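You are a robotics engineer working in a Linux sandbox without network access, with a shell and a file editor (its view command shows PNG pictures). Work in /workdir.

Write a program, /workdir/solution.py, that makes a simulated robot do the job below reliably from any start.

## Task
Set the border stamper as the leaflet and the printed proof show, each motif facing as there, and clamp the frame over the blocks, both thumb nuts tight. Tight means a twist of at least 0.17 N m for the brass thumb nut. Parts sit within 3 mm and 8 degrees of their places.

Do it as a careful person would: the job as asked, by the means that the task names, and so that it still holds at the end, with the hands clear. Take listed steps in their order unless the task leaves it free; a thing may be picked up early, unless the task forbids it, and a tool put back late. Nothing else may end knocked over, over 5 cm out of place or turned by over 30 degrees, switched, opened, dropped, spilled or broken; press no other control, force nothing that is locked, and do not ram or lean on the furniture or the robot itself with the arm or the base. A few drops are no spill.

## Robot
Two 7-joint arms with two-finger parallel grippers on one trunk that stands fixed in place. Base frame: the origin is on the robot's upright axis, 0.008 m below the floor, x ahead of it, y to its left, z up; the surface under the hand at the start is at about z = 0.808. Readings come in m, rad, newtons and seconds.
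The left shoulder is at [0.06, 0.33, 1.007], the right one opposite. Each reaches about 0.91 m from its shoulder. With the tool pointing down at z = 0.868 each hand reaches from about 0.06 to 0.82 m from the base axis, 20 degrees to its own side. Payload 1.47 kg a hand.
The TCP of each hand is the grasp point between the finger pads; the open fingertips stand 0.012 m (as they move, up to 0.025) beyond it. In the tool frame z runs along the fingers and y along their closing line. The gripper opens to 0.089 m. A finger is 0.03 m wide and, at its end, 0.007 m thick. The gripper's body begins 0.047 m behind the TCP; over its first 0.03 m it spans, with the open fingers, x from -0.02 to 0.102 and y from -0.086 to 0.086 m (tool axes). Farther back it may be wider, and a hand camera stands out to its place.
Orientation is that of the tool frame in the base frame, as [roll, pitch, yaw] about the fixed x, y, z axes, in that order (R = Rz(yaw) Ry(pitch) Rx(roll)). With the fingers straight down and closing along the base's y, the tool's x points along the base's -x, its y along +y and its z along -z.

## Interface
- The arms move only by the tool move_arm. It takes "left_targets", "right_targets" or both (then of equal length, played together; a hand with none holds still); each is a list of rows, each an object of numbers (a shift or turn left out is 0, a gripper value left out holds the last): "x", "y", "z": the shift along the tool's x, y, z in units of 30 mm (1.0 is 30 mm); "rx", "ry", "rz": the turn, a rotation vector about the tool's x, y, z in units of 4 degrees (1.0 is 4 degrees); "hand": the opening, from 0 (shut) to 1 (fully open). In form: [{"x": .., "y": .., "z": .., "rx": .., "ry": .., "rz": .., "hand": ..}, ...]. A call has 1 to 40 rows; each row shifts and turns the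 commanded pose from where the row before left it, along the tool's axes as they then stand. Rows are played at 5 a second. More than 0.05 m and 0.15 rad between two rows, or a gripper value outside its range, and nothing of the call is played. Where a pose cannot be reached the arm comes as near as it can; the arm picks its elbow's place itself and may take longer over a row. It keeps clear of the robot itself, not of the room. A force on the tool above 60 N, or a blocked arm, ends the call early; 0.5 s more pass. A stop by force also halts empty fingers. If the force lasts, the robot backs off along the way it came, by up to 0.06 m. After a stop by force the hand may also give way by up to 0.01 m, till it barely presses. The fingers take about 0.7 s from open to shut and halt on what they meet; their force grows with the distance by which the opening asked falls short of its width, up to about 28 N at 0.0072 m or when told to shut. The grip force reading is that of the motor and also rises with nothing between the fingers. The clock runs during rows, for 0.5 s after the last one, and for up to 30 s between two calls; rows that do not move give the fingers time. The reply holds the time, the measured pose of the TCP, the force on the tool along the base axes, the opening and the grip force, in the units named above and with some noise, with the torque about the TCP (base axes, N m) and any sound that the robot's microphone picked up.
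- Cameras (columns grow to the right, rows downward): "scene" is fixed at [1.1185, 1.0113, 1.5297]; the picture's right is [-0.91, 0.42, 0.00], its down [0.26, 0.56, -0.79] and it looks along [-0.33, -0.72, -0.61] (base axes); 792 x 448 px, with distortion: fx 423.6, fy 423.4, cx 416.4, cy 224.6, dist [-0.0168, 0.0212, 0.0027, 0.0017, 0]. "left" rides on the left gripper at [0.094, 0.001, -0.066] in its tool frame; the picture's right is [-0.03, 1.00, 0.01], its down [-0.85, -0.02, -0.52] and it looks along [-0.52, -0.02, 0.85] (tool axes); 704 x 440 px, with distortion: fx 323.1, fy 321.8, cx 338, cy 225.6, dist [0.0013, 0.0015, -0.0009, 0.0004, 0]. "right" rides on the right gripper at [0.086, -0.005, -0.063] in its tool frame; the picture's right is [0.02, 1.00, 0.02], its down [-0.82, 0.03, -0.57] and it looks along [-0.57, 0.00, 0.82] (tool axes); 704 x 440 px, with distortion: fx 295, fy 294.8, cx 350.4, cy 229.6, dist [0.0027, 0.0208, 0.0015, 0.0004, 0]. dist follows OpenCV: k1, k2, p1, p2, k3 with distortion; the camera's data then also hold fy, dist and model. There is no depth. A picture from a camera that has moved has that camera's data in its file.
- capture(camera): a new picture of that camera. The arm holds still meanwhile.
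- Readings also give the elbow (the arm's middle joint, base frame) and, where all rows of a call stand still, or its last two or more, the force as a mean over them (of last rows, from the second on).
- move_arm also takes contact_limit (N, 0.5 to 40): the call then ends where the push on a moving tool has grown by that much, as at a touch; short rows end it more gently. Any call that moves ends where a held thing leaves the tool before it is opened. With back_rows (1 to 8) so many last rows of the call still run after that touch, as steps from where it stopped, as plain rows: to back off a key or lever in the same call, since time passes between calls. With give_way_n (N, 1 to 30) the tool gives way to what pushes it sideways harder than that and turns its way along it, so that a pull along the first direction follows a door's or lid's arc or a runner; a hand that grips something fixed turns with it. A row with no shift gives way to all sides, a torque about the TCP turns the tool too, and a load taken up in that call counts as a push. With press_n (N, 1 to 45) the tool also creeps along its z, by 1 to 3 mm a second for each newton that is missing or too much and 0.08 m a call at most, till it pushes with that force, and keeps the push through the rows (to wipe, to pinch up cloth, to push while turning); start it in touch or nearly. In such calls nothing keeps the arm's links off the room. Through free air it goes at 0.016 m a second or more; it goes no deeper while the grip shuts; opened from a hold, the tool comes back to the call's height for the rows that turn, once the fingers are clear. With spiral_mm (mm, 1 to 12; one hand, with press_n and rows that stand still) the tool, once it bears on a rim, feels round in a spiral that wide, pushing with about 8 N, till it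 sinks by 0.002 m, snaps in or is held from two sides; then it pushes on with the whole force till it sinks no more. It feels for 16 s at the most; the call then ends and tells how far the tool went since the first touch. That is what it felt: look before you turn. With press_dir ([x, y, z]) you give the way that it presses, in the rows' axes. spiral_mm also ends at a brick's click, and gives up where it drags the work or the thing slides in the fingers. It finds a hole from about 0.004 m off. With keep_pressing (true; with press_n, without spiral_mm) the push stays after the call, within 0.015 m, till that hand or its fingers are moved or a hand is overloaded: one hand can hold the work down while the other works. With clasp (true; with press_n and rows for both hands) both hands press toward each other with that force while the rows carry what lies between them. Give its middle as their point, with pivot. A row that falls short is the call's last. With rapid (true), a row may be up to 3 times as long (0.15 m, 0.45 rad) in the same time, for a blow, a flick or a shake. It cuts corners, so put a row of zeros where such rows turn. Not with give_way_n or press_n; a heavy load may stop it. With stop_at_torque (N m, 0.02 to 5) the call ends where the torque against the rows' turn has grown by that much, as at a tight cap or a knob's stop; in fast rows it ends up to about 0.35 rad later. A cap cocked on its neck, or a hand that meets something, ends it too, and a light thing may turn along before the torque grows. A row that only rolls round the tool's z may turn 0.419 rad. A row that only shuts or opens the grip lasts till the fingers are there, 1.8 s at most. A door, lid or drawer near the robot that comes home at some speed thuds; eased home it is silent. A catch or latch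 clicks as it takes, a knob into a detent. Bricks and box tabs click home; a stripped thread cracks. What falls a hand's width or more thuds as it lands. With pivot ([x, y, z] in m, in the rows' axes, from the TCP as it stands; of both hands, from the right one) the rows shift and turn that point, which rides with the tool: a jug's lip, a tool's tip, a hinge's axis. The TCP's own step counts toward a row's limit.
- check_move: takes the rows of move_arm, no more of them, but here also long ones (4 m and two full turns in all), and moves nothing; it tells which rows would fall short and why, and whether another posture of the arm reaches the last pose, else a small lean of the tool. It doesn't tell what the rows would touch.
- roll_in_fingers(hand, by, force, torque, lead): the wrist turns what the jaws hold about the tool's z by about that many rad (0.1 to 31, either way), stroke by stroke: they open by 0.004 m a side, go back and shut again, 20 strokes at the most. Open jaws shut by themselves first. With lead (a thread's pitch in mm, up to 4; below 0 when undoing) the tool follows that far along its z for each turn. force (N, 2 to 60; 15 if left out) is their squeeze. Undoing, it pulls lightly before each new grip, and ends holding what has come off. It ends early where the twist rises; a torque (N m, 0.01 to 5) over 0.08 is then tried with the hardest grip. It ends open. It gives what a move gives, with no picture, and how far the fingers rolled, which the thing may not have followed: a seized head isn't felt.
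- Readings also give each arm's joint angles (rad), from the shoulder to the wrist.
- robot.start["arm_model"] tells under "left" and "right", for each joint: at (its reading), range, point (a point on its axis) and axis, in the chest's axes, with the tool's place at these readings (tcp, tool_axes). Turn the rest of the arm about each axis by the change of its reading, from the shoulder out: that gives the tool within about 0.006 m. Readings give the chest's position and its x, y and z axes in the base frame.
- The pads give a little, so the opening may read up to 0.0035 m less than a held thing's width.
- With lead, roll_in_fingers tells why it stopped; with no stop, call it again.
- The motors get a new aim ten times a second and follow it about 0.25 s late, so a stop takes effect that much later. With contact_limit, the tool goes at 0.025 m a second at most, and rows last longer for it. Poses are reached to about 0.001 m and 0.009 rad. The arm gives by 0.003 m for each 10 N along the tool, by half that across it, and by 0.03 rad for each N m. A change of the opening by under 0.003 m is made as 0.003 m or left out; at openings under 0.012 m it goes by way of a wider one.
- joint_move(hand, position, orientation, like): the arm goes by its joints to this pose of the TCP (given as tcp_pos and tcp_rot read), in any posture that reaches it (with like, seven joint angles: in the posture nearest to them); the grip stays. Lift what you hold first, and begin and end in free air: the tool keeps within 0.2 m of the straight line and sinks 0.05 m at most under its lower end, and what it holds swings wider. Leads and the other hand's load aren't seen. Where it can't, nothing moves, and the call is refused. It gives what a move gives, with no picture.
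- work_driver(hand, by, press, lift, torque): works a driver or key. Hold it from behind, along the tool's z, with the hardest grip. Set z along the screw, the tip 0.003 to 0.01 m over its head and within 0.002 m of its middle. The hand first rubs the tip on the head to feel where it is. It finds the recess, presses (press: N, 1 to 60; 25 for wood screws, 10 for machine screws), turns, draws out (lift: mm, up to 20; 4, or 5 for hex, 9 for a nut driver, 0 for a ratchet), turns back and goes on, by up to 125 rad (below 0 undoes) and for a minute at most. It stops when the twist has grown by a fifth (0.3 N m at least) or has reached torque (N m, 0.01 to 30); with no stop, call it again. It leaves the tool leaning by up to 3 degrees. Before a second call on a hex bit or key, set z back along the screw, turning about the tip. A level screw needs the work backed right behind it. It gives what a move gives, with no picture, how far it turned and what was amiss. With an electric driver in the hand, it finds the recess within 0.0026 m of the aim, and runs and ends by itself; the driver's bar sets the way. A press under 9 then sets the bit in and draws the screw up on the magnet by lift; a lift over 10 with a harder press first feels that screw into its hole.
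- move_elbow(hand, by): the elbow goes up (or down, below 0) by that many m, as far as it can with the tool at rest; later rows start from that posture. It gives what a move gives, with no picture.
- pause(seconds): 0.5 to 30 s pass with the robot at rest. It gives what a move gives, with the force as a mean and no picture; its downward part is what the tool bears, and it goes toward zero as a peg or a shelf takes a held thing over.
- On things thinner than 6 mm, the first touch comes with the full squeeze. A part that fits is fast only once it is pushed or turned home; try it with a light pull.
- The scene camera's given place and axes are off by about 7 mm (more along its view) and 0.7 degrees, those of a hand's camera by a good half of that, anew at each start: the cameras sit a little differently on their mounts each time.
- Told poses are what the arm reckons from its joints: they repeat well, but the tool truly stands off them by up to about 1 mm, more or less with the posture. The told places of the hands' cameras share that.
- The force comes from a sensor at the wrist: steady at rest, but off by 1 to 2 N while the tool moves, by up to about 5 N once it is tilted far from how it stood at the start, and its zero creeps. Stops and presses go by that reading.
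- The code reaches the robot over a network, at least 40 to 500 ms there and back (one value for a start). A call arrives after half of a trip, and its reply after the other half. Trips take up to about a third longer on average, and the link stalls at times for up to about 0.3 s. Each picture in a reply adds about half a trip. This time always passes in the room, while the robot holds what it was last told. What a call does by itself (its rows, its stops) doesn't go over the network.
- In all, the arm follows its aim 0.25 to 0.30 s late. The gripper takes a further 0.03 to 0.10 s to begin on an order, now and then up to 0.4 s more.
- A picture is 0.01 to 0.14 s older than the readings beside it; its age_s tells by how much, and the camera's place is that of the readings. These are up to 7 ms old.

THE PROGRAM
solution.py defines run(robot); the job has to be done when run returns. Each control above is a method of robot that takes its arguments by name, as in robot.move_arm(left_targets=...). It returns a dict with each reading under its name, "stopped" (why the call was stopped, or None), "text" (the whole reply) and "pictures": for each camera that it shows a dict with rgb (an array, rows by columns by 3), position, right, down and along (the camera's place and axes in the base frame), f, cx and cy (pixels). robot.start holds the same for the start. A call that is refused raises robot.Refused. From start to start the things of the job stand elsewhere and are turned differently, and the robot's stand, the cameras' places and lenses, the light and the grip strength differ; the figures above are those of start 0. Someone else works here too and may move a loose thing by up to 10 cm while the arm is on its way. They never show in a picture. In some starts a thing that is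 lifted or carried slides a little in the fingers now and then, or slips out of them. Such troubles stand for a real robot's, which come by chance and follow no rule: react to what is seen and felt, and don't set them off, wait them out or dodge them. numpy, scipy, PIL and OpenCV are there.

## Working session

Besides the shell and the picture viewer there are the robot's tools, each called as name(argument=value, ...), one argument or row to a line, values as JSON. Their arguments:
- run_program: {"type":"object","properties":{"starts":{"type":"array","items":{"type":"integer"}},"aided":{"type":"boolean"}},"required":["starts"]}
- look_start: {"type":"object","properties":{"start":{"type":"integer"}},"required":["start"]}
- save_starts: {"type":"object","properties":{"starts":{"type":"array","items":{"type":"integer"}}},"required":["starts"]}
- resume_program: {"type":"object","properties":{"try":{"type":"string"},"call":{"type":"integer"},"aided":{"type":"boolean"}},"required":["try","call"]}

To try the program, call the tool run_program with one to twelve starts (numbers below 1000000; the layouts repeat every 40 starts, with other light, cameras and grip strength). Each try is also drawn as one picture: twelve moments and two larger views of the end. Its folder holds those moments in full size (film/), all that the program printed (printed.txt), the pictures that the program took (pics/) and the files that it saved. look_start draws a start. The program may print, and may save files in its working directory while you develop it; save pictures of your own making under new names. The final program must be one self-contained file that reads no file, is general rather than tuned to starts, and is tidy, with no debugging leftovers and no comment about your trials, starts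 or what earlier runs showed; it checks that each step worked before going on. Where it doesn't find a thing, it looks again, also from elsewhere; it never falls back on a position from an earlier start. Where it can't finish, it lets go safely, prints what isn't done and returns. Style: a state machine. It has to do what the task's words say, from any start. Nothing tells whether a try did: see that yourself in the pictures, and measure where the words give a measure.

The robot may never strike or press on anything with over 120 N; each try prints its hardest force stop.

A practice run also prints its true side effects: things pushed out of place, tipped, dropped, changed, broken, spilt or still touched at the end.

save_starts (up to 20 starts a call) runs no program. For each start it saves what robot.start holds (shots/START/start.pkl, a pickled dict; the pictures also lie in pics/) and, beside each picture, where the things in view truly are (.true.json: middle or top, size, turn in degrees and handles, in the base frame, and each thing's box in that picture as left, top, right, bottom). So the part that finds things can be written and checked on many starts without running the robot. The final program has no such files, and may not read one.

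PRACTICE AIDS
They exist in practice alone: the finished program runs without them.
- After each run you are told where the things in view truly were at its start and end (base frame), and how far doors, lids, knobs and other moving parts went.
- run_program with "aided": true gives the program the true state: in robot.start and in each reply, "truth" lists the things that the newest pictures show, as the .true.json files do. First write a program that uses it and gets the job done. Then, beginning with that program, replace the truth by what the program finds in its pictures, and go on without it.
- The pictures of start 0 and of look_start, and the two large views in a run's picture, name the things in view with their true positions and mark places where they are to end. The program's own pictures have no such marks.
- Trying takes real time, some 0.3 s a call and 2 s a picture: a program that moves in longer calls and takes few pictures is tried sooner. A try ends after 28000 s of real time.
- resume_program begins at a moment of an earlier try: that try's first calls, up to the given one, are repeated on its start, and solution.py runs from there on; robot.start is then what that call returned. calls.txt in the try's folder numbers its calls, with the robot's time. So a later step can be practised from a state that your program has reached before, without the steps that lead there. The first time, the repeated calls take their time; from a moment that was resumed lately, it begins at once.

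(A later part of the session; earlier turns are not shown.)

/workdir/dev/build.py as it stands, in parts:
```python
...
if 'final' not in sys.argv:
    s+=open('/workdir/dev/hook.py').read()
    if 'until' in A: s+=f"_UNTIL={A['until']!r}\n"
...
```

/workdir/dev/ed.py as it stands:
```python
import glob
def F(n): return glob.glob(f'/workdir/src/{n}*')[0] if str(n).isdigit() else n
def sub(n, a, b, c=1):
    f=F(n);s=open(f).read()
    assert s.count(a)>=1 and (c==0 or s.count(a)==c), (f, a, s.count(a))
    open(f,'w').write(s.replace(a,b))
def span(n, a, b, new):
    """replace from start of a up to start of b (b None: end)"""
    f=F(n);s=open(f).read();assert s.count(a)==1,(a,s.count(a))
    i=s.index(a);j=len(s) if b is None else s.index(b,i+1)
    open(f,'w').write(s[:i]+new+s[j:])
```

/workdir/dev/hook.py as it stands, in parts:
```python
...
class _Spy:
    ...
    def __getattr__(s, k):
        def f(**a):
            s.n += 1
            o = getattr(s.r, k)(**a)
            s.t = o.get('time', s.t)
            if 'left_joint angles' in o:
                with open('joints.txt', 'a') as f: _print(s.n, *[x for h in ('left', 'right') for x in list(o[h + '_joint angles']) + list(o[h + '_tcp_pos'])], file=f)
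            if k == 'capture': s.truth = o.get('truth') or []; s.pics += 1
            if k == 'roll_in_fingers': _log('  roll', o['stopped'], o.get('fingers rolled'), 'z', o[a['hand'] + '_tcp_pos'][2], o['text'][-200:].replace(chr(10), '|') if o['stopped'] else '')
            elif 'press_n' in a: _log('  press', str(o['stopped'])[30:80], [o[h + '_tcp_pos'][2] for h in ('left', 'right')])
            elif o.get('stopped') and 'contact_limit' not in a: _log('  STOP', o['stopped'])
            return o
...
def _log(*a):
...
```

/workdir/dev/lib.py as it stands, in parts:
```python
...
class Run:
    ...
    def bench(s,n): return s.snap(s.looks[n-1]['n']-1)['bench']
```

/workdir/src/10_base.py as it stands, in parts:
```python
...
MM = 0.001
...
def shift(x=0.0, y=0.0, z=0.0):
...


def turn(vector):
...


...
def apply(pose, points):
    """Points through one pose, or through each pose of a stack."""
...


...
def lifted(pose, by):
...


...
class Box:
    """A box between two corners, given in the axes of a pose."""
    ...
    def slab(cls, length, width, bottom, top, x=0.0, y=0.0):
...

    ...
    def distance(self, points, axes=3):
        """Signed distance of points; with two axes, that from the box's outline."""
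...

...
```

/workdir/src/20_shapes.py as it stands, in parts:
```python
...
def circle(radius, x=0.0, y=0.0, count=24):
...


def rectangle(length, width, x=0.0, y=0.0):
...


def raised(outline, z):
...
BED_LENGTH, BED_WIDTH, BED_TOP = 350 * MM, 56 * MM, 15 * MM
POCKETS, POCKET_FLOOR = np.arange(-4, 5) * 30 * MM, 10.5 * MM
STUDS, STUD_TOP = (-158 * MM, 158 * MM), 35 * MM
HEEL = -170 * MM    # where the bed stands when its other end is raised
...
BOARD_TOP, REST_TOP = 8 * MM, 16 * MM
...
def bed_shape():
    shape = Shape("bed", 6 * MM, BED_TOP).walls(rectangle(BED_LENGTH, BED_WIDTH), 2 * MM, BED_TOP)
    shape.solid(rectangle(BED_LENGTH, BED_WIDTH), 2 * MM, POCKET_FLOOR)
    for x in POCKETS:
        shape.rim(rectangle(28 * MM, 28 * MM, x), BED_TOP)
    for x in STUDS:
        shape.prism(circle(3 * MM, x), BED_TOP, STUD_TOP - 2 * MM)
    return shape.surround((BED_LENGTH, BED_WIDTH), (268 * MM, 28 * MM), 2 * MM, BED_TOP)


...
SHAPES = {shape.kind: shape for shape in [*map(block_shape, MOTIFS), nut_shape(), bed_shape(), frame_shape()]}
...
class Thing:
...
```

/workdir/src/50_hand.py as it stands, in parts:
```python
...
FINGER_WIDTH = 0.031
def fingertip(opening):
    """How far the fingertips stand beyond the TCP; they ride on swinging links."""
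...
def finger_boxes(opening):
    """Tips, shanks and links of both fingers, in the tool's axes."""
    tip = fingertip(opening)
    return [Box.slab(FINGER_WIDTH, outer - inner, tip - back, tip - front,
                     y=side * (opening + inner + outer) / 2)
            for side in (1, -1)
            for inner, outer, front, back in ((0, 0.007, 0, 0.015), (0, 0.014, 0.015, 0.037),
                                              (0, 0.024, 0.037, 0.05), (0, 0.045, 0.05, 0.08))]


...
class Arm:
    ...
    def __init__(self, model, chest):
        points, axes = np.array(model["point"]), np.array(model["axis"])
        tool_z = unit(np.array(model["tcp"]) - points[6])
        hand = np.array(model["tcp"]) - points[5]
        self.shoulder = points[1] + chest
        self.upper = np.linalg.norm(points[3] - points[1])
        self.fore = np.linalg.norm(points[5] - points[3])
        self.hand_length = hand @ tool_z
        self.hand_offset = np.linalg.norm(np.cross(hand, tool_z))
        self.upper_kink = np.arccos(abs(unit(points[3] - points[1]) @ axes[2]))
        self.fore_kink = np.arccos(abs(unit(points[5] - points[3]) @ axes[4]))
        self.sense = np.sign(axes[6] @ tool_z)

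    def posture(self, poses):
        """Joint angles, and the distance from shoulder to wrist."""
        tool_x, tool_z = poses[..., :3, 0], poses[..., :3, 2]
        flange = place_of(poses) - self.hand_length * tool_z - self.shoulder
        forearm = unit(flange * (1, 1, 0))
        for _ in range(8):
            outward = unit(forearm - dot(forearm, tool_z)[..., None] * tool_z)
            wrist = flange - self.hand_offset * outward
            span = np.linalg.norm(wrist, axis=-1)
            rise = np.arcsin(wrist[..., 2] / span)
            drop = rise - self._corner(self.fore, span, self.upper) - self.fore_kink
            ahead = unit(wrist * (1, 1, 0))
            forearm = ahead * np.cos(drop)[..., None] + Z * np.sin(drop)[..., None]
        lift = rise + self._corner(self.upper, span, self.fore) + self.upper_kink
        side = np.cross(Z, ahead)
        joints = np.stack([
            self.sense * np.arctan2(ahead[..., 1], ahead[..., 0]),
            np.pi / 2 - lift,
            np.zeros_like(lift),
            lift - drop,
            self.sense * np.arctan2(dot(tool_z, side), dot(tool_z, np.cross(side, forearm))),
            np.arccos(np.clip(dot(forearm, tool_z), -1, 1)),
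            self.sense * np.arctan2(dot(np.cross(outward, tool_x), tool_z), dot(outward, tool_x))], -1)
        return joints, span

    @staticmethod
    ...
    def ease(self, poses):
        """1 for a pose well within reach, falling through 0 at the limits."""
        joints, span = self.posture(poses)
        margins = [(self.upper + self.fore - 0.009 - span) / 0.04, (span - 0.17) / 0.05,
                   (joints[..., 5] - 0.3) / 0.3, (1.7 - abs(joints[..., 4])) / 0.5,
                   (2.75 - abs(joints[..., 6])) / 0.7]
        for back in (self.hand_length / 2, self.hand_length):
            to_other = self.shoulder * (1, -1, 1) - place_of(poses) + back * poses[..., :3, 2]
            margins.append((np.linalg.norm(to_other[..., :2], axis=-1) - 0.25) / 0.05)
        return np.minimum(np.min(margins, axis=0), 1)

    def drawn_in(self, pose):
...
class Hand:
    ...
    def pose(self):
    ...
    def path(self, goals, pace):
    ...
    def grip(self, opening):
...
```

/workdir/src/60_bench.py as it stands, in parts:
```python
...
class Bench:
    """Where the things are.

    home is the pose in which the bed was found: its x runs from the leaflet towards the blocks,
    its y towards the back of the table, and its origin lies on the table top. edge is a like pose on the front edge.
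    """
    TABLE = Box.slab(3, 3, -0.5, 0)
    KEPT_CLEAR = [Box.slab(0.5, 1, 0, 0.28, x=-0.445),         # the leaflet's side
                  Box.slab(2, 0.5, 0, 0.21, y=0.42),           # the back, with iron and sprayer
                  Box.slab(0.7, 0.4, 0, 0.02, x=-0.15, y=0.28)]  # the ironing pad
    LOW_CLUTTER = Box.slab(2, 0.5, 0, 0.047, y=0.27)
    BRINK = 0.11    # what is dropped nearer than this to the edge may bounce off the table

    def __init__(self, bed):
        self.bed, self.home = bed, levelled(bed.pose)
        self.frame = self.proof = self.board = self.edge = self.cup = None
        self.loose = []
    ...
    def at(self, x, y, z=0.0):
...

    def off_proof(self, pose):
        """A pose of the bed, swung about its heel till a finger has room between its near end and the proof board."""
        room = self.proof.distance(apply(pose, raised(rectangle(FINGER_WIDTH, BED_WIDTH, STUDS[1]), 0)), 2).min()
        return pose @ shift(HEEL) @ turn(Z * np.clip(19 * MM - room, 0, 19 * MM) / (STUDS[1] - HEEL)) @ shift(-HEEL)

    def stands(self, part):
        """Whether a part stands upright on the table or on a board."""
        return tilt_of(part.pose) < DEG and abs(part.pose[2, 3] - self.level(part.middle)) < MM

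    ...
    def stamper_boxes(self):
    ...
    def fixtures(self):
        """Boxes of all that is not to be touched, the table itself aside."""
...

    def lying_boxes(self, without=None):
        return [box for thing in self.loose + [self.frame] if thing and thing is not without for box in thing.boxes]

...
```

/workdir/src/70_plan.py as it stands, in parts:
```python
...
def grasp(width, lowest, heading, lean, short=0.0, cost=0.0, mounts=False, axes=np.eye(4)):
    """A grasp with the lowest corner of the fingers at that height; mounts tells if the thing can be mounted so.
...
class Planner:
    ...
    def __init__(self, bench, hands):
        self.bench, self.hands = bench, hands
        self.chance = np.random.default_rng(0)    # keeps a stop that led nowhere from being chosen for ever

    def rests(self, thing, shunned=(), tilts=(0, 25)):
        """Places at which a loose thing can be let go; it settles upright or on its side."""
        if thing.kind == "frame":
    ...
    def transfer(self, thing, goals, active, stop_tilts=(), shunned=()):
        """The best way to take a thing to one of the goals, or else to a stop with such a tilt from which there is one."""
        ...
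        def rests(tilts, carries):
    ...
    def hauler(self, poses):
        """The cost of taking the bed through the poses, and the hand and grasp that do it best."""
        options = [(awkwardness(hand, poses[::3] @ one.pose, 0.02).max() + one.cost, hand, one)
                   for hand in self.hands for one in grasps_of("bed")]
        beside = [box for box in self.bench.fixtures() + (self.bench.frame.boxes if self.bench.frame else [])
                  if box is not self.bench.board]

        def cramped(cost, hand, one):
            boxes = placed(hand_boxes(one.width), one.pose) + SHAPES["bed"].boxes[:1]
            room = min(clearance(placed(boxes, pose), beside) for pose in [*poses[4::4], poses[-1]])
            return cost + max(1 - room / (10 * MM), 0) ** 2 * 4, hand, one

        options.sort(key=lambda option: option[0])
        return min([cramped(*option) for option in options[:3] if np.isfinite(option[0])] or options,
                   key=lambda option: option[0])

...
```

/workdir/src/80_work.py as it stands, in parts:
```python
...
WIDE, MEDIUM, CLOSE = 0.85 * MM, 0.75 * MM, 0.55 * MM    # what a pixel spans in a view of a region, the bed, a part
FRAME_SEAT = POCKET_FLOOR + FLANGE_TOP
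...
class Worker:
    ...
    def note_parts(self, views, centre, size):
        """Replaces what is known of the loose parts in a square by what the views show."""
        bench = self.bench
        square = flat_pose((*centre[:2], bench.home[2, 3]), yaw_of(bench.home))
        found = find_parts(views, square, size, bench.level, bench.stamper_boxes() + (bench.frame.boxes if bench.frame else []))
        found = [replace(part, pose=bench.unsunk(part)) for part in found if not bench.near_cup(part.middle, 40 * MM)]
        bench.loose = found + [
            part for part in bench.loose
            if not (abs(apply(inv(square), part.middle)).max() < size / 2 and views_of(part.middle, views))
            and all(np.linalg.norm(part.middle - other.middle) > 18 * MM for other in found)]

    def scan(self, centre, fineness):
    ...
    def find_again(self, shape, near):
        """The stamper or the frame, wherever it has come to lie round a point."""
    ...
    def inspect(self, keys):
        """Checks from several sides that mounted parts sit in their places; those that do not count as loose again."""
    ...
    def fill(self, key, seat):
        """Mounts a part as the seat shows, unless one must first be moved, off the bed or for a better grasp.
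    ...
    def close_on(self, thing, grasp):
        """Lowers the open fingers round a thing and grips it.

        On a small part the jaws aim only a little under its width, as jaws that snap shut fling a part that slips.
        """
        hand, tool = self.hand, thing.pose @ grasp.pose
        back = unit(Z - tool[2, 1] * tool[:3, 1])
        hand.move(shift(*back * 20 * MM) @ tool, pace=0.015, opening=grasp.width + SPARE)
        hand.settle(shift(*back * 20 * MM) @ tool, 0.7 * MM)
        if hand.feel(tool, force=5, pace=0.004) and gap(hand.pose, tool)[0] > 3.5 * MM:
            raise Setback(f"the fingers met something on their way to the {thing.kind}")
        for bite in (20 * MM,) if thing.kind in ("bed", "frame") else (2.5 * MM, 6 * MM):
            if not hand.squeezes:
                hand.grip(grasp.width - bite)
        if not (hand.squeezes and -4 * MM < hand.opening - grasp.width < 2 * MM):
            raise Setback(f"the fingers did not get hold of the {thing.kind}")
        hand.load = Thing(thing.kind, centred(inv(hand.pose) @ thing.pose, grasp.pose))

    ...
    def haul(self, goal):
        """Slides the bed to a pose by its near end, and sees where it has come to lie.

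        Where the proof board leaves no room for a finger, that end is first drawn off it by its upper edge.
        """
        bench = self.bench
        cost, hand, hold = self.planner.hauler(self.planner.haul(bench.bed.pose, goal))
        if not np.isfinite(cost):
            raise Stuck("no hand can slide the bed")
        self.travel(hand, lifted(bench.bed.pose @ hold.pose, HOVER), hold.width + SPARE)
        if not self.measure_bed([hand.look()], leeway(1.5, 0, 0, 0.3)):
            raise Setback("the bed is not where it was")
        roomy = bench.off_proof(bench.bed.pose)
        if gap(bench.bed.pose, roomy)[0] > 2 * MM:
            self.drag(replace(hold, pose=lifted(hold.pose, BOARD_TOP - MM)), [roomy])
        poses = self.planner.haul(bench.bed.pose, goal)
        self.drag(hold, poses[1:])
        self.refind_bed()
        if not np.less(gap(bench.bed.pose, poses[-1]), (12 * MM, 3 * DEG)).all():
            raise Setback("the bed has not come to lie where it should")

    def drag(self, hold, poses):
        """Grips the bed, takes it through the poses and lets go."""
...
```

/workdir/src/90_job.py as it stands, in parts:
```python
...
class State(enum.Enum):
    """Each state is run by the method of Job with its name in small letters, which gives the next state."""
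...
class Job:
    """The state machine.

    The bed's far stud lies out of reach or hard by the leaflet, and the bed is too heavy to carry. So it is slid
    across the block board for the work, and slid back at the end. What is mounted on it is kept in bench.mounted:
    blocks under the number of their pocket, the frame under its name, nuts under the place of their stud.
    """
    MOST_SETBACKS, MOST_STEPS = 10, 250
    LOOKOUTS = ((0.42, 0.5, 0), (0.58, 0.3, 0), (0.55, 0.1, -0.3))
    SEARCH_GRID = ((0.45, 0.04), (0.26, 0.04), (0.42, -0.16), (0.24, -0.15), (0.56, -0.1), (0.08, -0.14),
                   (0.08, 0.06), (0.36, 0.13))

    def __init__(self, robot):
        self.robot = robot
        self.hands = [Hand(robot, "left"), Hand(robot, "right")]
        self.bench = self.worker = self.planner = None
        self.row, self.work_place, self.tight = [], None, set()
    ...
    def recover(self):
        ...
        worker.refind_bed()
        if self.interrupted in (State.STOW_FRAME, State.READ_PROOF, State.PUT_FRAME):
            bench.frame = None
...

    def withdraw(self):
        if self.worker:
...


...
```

View /workdir/view/a.png

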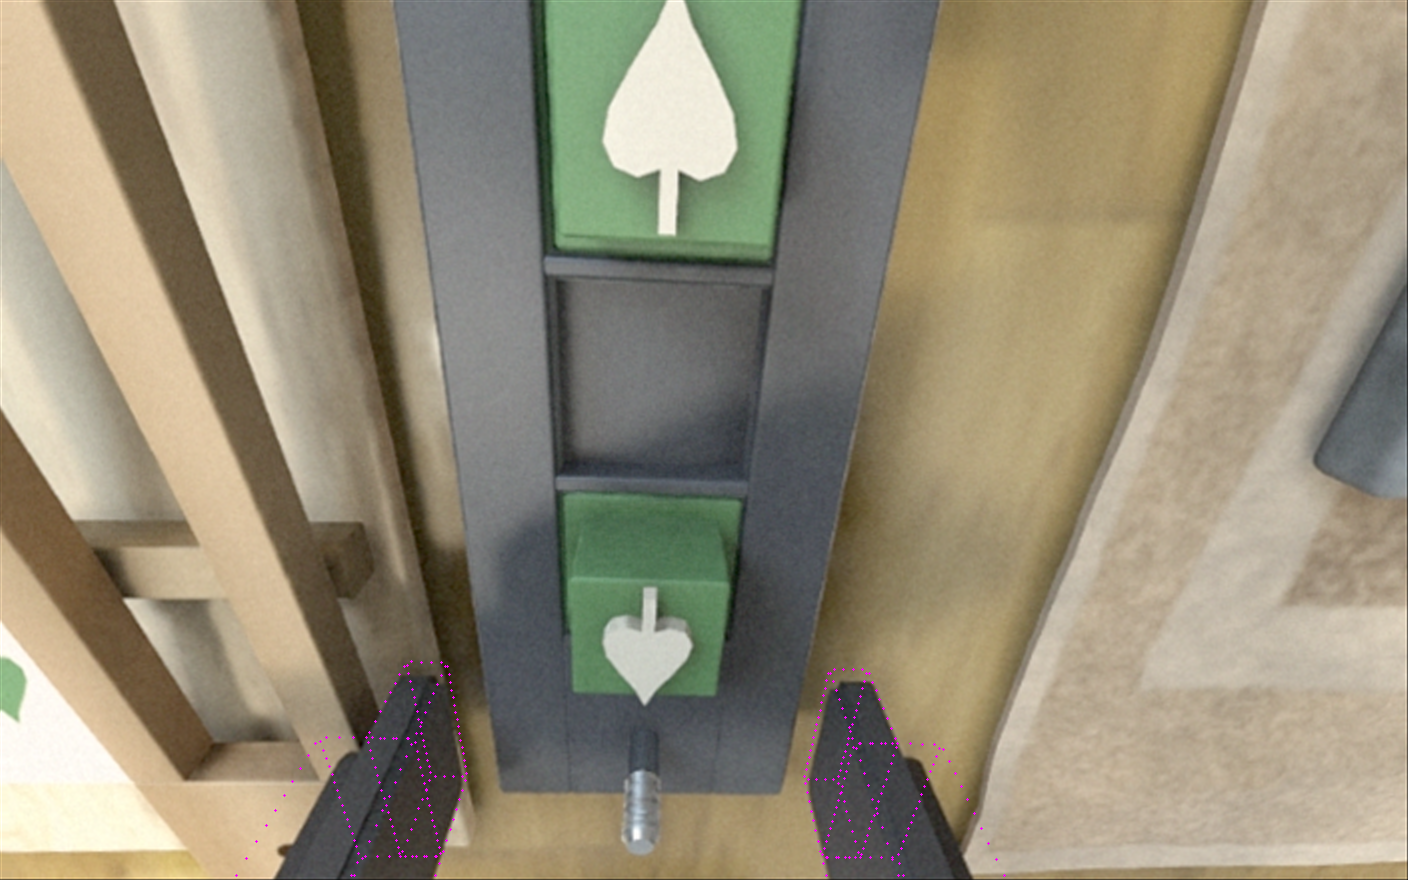

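```bash
cd /workdir; cat dev/fits.py; python dev/fits.py 038 | cut -c1-150 | head -60
```

```text
import re,sys,glob,numpy as np
def vec(s): return np.array([float(x) for x in s.split()])
for r in sys.argv[1:]:
    L=open(f'/workdir/runs/{r}/log.txt').read().split('\n');print(r)
    for i,l in enumerate(L):
        m=re.search(r'FIT (\w+) (\w+) (leaf|flower|heart|diamond) tool off \[(.*)\] lean (\d+) head (-?\d+)',l)
        if not m: continue
        j=i-1
        while ' load ' not in L[j]: j-=1
        try:
            le=vec(re.search(r'err\[(.*?)\]',L[j])[1]);be=vec(re.search(r'err\[(.*?)\]',L[j+1])[1])
        except Exception: le=be=np.zeros(3)
        f=[x for x in L[j:i] if ' feel ' in x][-1];z=vec(re.search(r'feel \w+ \[(.*?)\]',f)[1])[2]-3
        p=[x for x in L[j:i] if ' press' in x]
        if p or m[1]=='False' or abs(z)>1.5: print('  ',l.split(']')[0],m[1],m[2],m[3],'lean',m[5],'head',m[6],'rel',np.round(be-le,1),f'touch {z:.1f}','end',m[4],p[0].split('press')[1][:30] if p else '')Traceback (most recent call last):
  File "/workdir/dev/fits.py", line 4, in <module>
    L=open(f'/workdir/runs/{r}/log.txt').read().split('\n');print(r)
      ~~~~^^^^^^^^^^^^^^^^^^^^^^^^^^^^^^
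FileNotFoundError: [Errno 2] No such file or directory: '/workdir/runs/038/log.txt'
```

```bash
cd /workdir; python dev/fits.py 038_start{2,5,12,16} 035_start{7,8} | cut -c1-150 | head -60; grep -h "press_n\|spiral" runs/038_start16/calls.txt | head -3
```

```text
038_start2
   [375 p74 820s True right heart lean 15 head 0 rel [ 0.7 -3.1  1.4] touch 5.4 end -2.7 -0.1  1.5   it sank and bears again, or 
   [391 p76 857s True right diamond lean 15 head 179 rel [0.9 1.5 1.3] touch 5.8 end -0.3 -0.  -1.3   it sank and bears again, or 
   [407 p78 888s True right flower lean 0 head -180 rel [0.2 2.5 1.5] touch 5.3 end -2.1 -0.9  0.9   it sank and bears again, or 
038_start5
   [92 p24 221s True left flower lean 16 head 88 rel [0.4 0.4 0.9] touch 3.7 end -1.   0.6  1.8   [0.8527, 1.1705]
   [108 p26 264s True left diamond lean 31 head 180 rel [ 0.1 -0.1  0.2] touch 3.3 end -0.5  0.1  1.8   [0.8533, 1.1705]
   [202 p39 503s True left leaf lean 1 head -178 rel [ 0.1  0.6 -0.5] touch 3.7 end -1.6 -1.1  1.5   [0.8564, 1.1705]
   [217 p41 542s True left flower lean 1 head -180 rel [ 0.9  1.2 -0.2] touch 3.7 end -0.3  0.5  1.8   [0.8557, 1.1705]
   [258 p48 628s True left diamond lean 15 head -179 rel [-0.7 -1.  -1.3] touch 5.0 end  1.8 -2.   0.1   [0.8594, 1.1706]
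   [273 p50 670s True left leaf lean 16 head -178 rel [ 0.8  0.7 -0.6] touch 3.7 end -0.4 -2.7  1.5   [0.8585, 1.1705]
038_start12
   [81 p21 210s True left leaf lean 0 head 90 rel [-0.7 -0.2 -0.8] touch 1.3 end  1.8 -1.9  3.4   [0.8393, 1.1693]
   [324 p75 775s True left flower lean 1 head -180 rel [1.1 0.6 0.7] touch 3.9 end -8.7 -4.9  2.5   [0.8451, 1.1691]
   [373 p87 890s True left leaf lean 0 head 179 rel [1.5 0.8 0.9] touch 3.6 end  3.9 -0.9  2.5   [0.8451, 1.1692]
   [388 p89 930s True left diamond lean 0 head 179 rel [ 0.6 -0.1  0. ] touch 4.7 end 0.9 1.  3.4   [0.8451, 1.1692]
   [404 p91 974s True left flower lean 0 head -180 rel [1.2 0.9 0.7] touch 3.7 end 0.5 2.6 2.    [0.8452, 1.1692]
   [419 p93 1019s True left leaf lean 1 head -2 rel [-0.8 -0.9  2.7] touch 2.8 end 1.4 2.3 4.7   [0.8472, 1.1692]
038_start16
   [81 p21 201s True left leaf lean 0 head 90 rel [ 0.9 -0.1  1.7] touch 3.9 end -5.   1.4  1.1  it sank and bears again, or i
   [107 p26 257s False left flower lean 2 head 0 rel [-0.4 -0.7  0.7] touch 9.2 end  -0.5 -12.5  -9.2 
   [113 p27 270s False left flower lean 2 head 0 rel [ 0.1 -0.6  0.8] touch 9.2 end   0.7 -11.   -9.2 
   [119 p28 281s False left flower lean 0 head 0 rel [-0.5 -0.5  1. ] touch 9.4 end -0.  -0.3 -9.4 
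   [158 p36 382s True left flower lean 0 head 1 rel [-0.  -1.9  1. ] touch 3.7 end -0.1 -0.4  0.9  it sank and bears again, or i
   [182 p41 444s True left leaf lean 0 head 179 rel [0.6 1.3 1.2] touch 3.9 end  1.9 -4.5  0.8   [0.8418, 1.1696]
035_start7
   [85 p22 215s True left leaf lean 15 head 179 rel [ 0.3  0.5 -0.1] touch 3.8 end 0.7 1.4 2.7   [0.8467, 1.1686]
   [128 p28 292s True left heart lean 30 head -180 rel [ 1.2 -0.8 -0.1] touch 3.6 end -1.2 -0.6  0.6  it sank and bears again, or i
   [237 p43 554s True left flower lean 1 head -180 rel [1.7 1.5 0.3] touch 5.1 end -0.8 -0.6  0.9  it sank and bears again, or i
   [253 p45 603s True right leaf lean 0 head -179 rel [ 1.9 -0.8  0.1] touch 3.7 end  1.1 -0.8  1.    [1.1701, 0.8511]
035_start8
   [82 p21 185s True left heart lean 0 head 180 rel [ 0.3 -0.8 -0.6] touch 3.4 end -0.7  1.2  1.    [0.8368, 1.1699]
   [100 p23 232s True left leaf lean 1 head 0 rel [ 0.   1.1 -1. ] touch 3.7 end 1.2 0.3 1.2   [0.8377, 1.1698]
   [115 p25 274s True left diamond lean 1 head 0 rel [ 0.3 -0.8  0.5] touch 3.4 end -0.3  0.3  1.2   [0.8367, 1.1698]
   [218 p42 527s True right leaf lean 1 head 180 rel [1.2 2.  1.8] touch 3.6 end -2.5  0.8  2.3   it sank and bears again, or 
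   [234 p44 568s True right diamond lean 0 head -179 rel [0.8 0.7 0.1] touch 4.1 end -5.9 -1.1  1.4   [1.1707, 0.8431]
```

```bash
cd /workdir && cat > /tmp/e.py <<'EOF'
import sys; sys.path.insert(0,'/workdir/dev')
from ed import *
sub(50,"((0, 0.007, 0, 0.015), (0, 0.014, 0.015, 0.037),","((0, 0.007, 0, 0.007), (0, 0.014, 0.007, 0.037),")
sub(50,'''        """Joint angles, and the distance from shoulder to wrist."""''','''        """Joint angles, and the way from shoulder to wrist."""''')
sub(50,"        return joints, span\n","        return joints, wrist\n")
sub(50,'''        """1 for a pose well within reach, falling through 0 at the limits."""
        joints, span = self.posture(poses)
''','''        """1 for a pose well within reach, falling through 0 at the limits and where the wrist nears a tall thing."""
        joints, wrist = self.posture(poses)
        span = np.linalg.norm(wrist, axis=-1)
''')
sub(50,'''        return np.minimum(np.min(margins, axis=0), 1)
''','''        margins += [(box.distance(self.shoulder + wrist) - 0.145) / 0.04 for box in self.tall_things]
        return np.minimum(np.min(margins, axis=0), 1)
''')
sub(50,'''        self.sense = np.sign(axes[6] @ tool_z)
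''','''        self.sense = np.sign(axes[6] @ tool_z)
        self.tall_things = []
''')
sub(60,'''    KEPT_CLEAR = [Box.slab(0.5, 1, 0, 0.28, x=-0.445),         # the leaflet's side
''','''    LEAFLET = Box.slab(0.5, 0.3, 0, 0.28, x=-0.44, y=-0.09)
    KEPT_CLEAR = [Box.slab(0.5, 1, 0, 0.28, x=-0.445),         # the leaflet's side
''')
sub(70,'''        self.chance = np.random.default_rng(0)    # keeps a stop that led nowhere from being chosen for ever
''','''        self.chance = np.random.default_rng(0)    # keeps a stop that led nowhere from being chosen for ever
        for hand in hands:
            hand.arm.tall_things = [Bench.LEAFLET.at(bench.home)]
''')
span(60,'    def off_proof','    def stands','''    def off_proof(self, pose):
        """A pose of the bed, swung about its heel till a finger has room between it and the proof board or the frame."""
        corners = apply(pose, raised(rectangle(FINGER_WIDTH, BED_WIDTH, STUDS[1]), 0))
        beside = [(self.proof, 21 * MM)] + [(box, 28 * MM) for box in self.frame_boxes()]
        lack = max(room - box.distance(corners, 2).min() for box, room in beside)
        return pose @ shift(HEEL) @ turn(Z * np.clip(lack, 0, 28 * MM) / (STUDS[1] - HEEL)) @ shift(-HEEL)

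''')
sub(60,'''    def lying_boxes(self''','''    def frame_boxes(self):
        return self.frame.boxes if self.frame else []

    def lying_boxes(self''')
sub(70,'''        beside = [box for box in self.bench.fixtures() + (self.bench.frame.boxes if self.bench.frame else [])
                  if box is not self.bench.board]
''','''        beside = [box for box in self.bench.fixtures() + self.bench.frame_boxes() if box is not self.bench.board]
''')
sub(80,"bench.stamper_boxes() + (bench.frame.boxes if bench.frame else []))","bench.stamper_boxes() + bench.frame_boxes())")
sub(80,"that end is first drawn off it by its upper edge.","that end is first drawn off it by its stud.")
sub(80,'''            self.drag(replace(hold, pose=lifted(hold.pose, BOARD_TOP - MM)), [roomy])
''','''            by_stud = lifted(hold.pose, BED_TOP) @ shift(z=fingertip(hold.width) - fingertip(STUD))
            self.drag(replace(hold, pose=by_stud, width=STUD), [roomy])
''')
sub(80,"hand.grip(grasp.width - bite)","hand.grip(max(grasp.width - bite, 0))")
sub(20,"STUDS, STUD_TOP = (-158 * MM, 158 * MM), 35 * MM","STUDS, STUD, STUD_TOP = (-158 * MM, 158 * MM), 6 * MM, 35 * MM")
sub(20,"circle(3 * MM, x), BED_TOP","circle(STUD / 2, x), BED_TOP")
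span(90,"        if self.interrupted in (State.STOW_FRAME","    def withdraw",'''        if self.interrupted is State.PUT_FRAME:
            bench.mounted.pop("frame", None)
        if self.interrupted in self.NEAR_FRAME and "frame" not in bench.mounted:
            bench.frame = None
            bench.frame = worker.find_again(SHAPES["frame"], spot)
        for stud in set(STUDS) & set(bench.mounted) - self.tight:
            worker.inspect([stud])
        worker.scan(spot, WIDE)
        return State.STOW_FRAME if bench.frame else State.COUNT_PARTS

''')
sub(90,"    LOOKOUTS =","    NEAR_FRAME = (State.STOW_FRAME, State.READ_PROOF, State.PULL_BED, State.PUT_FRAME)\n    LOOKOUTS =")
sub('/workdir/dev/hook.py',"            if k == 'capture':","""            for l in o.get('text', '').split(chr(10)):
                if 'leant' in l or 'sound' in l or 'thud' in l: _log('  NOTE', l[:150])
            if k == 'capture':""")
EOF
python /tmp/e.py && python dev/build.py; grep -n "posture(" src/*.py dev/t_*.py | grep -v "\[0\]"; cd dev; cat both.sh; cat t_plan.py
```

```text
2278 lines
src/50_hand.py:59:    def posture(self, poses):
src/50_hand.py:94:        joints, wrist = self.posture(poses)
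export OMP_NUM_THREADS=1 OPENBLAS_NUM_THREADS=1; timeout 560 python $1 0 > o0 2>&1 & timeout 560 python $1 1 > o1 2>&1; wait; cat o0 o1
from lib import *
ROW=[('leaf',2),('flower',0),('leaf',0),('diamond',0),('heart',0),('diamond',0),('leaf',2),('flower',0),('leaf',0)]
FULL={int(f.split('start')[1].split('/')[0]):f for f in SETS}
class W(Worker):
    log=[]
    def seen_closely(s,t): return t
    def carry(s,thing,plan):
        t=plan();s.hand=t.hand;b=s.bench;b.forget(thing)
        lean=np.sign(t.grasp.pose[2,0])*(180-tilt_of(t.grasp.pose)/DEG)
        if t.place.key is None: b.remember(Thing(thing.kind,t.place.pose));s.log.append(f'{thing.kind[0].upper()}@{b.inland(place_of(t.place.pose))*1e3:.0f}')
        else: b.mounted[t.place.key]=Thing(thing.kind,inv(b.bed.pose)@t.place.pose);s.log.append(f"{t.hand.name[0]}{lean:.0f}"+(f'/{t.cost:.1f}' if t.cost>1.6 else ''))
for s in range(int(sys.argv[1]),28,2):
    T=truth(s)
    if s in FULL:
        T=list({(t['name'],tuple(t['centre'])):t for t in T+[t for d in pickle.load(open(FULL[s],'rb'))[1] for t in d[5] if t['name'] in('proof board','filling cup')]}.values())
    try: b=bench_of(T)
    except KeyError as e: print(s,'no',e);continue
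    d=b.board.centre-b.proof.centre;b.edge=flat_pose(place_of(b.home),np.arctan2(d[1],d[0])-9*DEG)@shift(y=-.215)
    j=Job(Fake(start(s)));j.bench=b;j.worker=w=W(j.hands,b);j.planner=pl=w.planner;j.row=ROW;w.log=[];t0=time.time()
    b.frame.pose=pl.rests(b.frame)[0].pose
    for p in b.loose: p.pose=at_height(p.pose,b.level(p.middle))
    try:
        while j.clear_lane() is State.CLEAR_LANE: pass
        b.bed.pose=pl.haul(b.bed.pose,j.work_place)[-1];w.log.append('|')
        while j.unset(): j.set_block()
        for x in STUDS:
            while j.put_nut() is State.PUT_NUT: pass
            j.tight.add(x)
    except (Setback,Stuck) as e: w.log.append(str(e))
    print(s,f'y{yaw_of(inv(b.home)@j.work_place)/DEG:.0f}',*w.log,f'{time.time()-t0:.0f}s',flush=True)
```

```bash
cd /workdir/dev && python - <<'EOF'
from ed import *
sub('/workdir/dev/t_plan.py',"    b.frame.pose=pl.rests(b.frame)[0].pose\n","    t=pl.transfer(b.frame,pl.rests(b.frame),w.hand);w.log.append(f'F{t.cost:.1f}x{t.grasp.pose[0,3]*1e3:.0f}' if t else 'NOFRAME');b.frame.pose=t.place.pose if t else pl.rests(b.frame)[0].pose\n")
sub('/workdir/dev/t_plan.py',"        for x in STUDS:\n","        w.fill('frame',Thing('frame',shift(z=FRAME_SEAT)))\n        for x in STUDS:\n")
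EOF
bash both.sh t_plan.py
```

```text
0 y-15 F1.0x-18 l15 l15 r15 l30/2.3 F@111 | l0 l0 l0 l0 l0 l0 r0 r0 5s
2 y3 F0.2x-0 l15 l15 L@129 L@87 D@189 N@69 | r30 l30/1.8 r30/2.3 r30 r30/2.0 r15 r15 l24/2.5 l0 r0 12s
4 no 'board'
6 y-24 F0.1x0 l15 l15 r15 r15 L@87 D@69 | r0 r0 r0 r0 r0 l0 r0 r0 10s
8 y-24 F0.3x-0 l0 l0 N@69 | l0 l0 l0 l0 l0 r0 r0/1.9 r0 r0 r0 9s
10 y0 F0.6x15 l15 l-15 l30/1.9 D@87 N@87 | l0 r0 r0 r0 r0 r0 l0 l0 l0 11s
12 y-15 F-0.0x0 l0 l0 l15 N@123 N@177 | l0 l0 l0 l0 l0 l0 l0 l0 l0 12s
14 y-24 F-0.0x0 l0 l15 l15 N@99 | l0 l0 l0 l0 l0 r0 l0 l0 l0 9s
16 y-3 F0.1x-0 l0 l0 l0 r0 r15 r-15 | r-15 r0 r0 r0 r0 r0 5s
18 y-9 F0.2x0 l0 l0 l0 r0 r15 l30/2.3 N@111 | r0 r0 r0 r0 r0 r0 9s
20 y-3 F0.8x-3 l15 r-15/2.0 D@105 l30/2.4 N@111 | r0 r0 r0 r0 r0 r0 l12/1.7 r0 r0 9s
22 y-3 F0.0x-0 l0 l0 l0 l0 l0 | l0 l0 l0 l0 l0 l0 l0 7s
24 y-36 F0.6x-0 l15 l30 N@75 D@45 H@51 L@45 L@45 N@67 | l0 l0 l0 l0 l0 l0 l0 l0 r0 l0 16s
26 y-12 F1.0x45 r0 r0 r15 H@111 N@81 | r0 r0 L@111 r0 r0 r0 r0 r12 r0 r0 9s
1 y-0 F-0.0x0 l0 l0 l15 l15 l30 | l0 l0 l0 r0 l0 l0 l0 7s
3 y-21 F0.4x0 l15 r15 r30 r15/1.9 H@111 F@69 | r0 r0 r0 r0 r0 l0 r0 r0 7s
5 y6 F0.4x0 l15 l30/1.7 l15/1.8 l30/1.8 N@117 N@195 | l0 l0 l0 l0 l0 l0 l0 l0 11s
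7 y-21 F-0.0x0 l15 l15 l15 l30 l30/1.8 l30/2.0 L@237 | r0 r0 l-15/1.9 l0 l0 l0 6s
9 no 'board'
11 y-12 F0.1x0 l0 l0 l15 l0 l30 | l0 l0 l0 l0 l0 l0 l0 7s
13 y-18 F0.2x0 l15 l15/2.2 L@93 | r0 r0 r0 r0 r0 l45/3.8 l0 l0 r0 r0 6s
15 y-36 F0.3x-0 l15 r-15/1.9 r30 N@69 | r0 r0 r0 r0 r-15 r0 l0 r0 r0 11s
17 y-33 F0.3x-0 l15 l15 l15 l30 l45/2.1 N@75 D@75 | r0 r0 r15 r0 l0 l0 l0 12s
19 y-15 F0.2x0 l0 l15 l15 N@117 | r0 r0 r0 r0 r0 r0 l0 l0 r0 11s
21 y-12 F0.0x0 l0 l0 l15 N@117 | l0 l0 l0 l0 l0 l15 l0 l0 l0 9s
23 y3 F0.5x-15 l15 r15/1.7 r30 N@93 H@81 D@81 | r0 r0 r0 r0 r0 r0 r12/1.9 r0 r0 12s
25 no 'board'
27 y-9 F0.4x15 l15 l30 r15 r30 D@105 L@111 | r0 r0 l0 l0 r0 l0 r0 r0 10s
```

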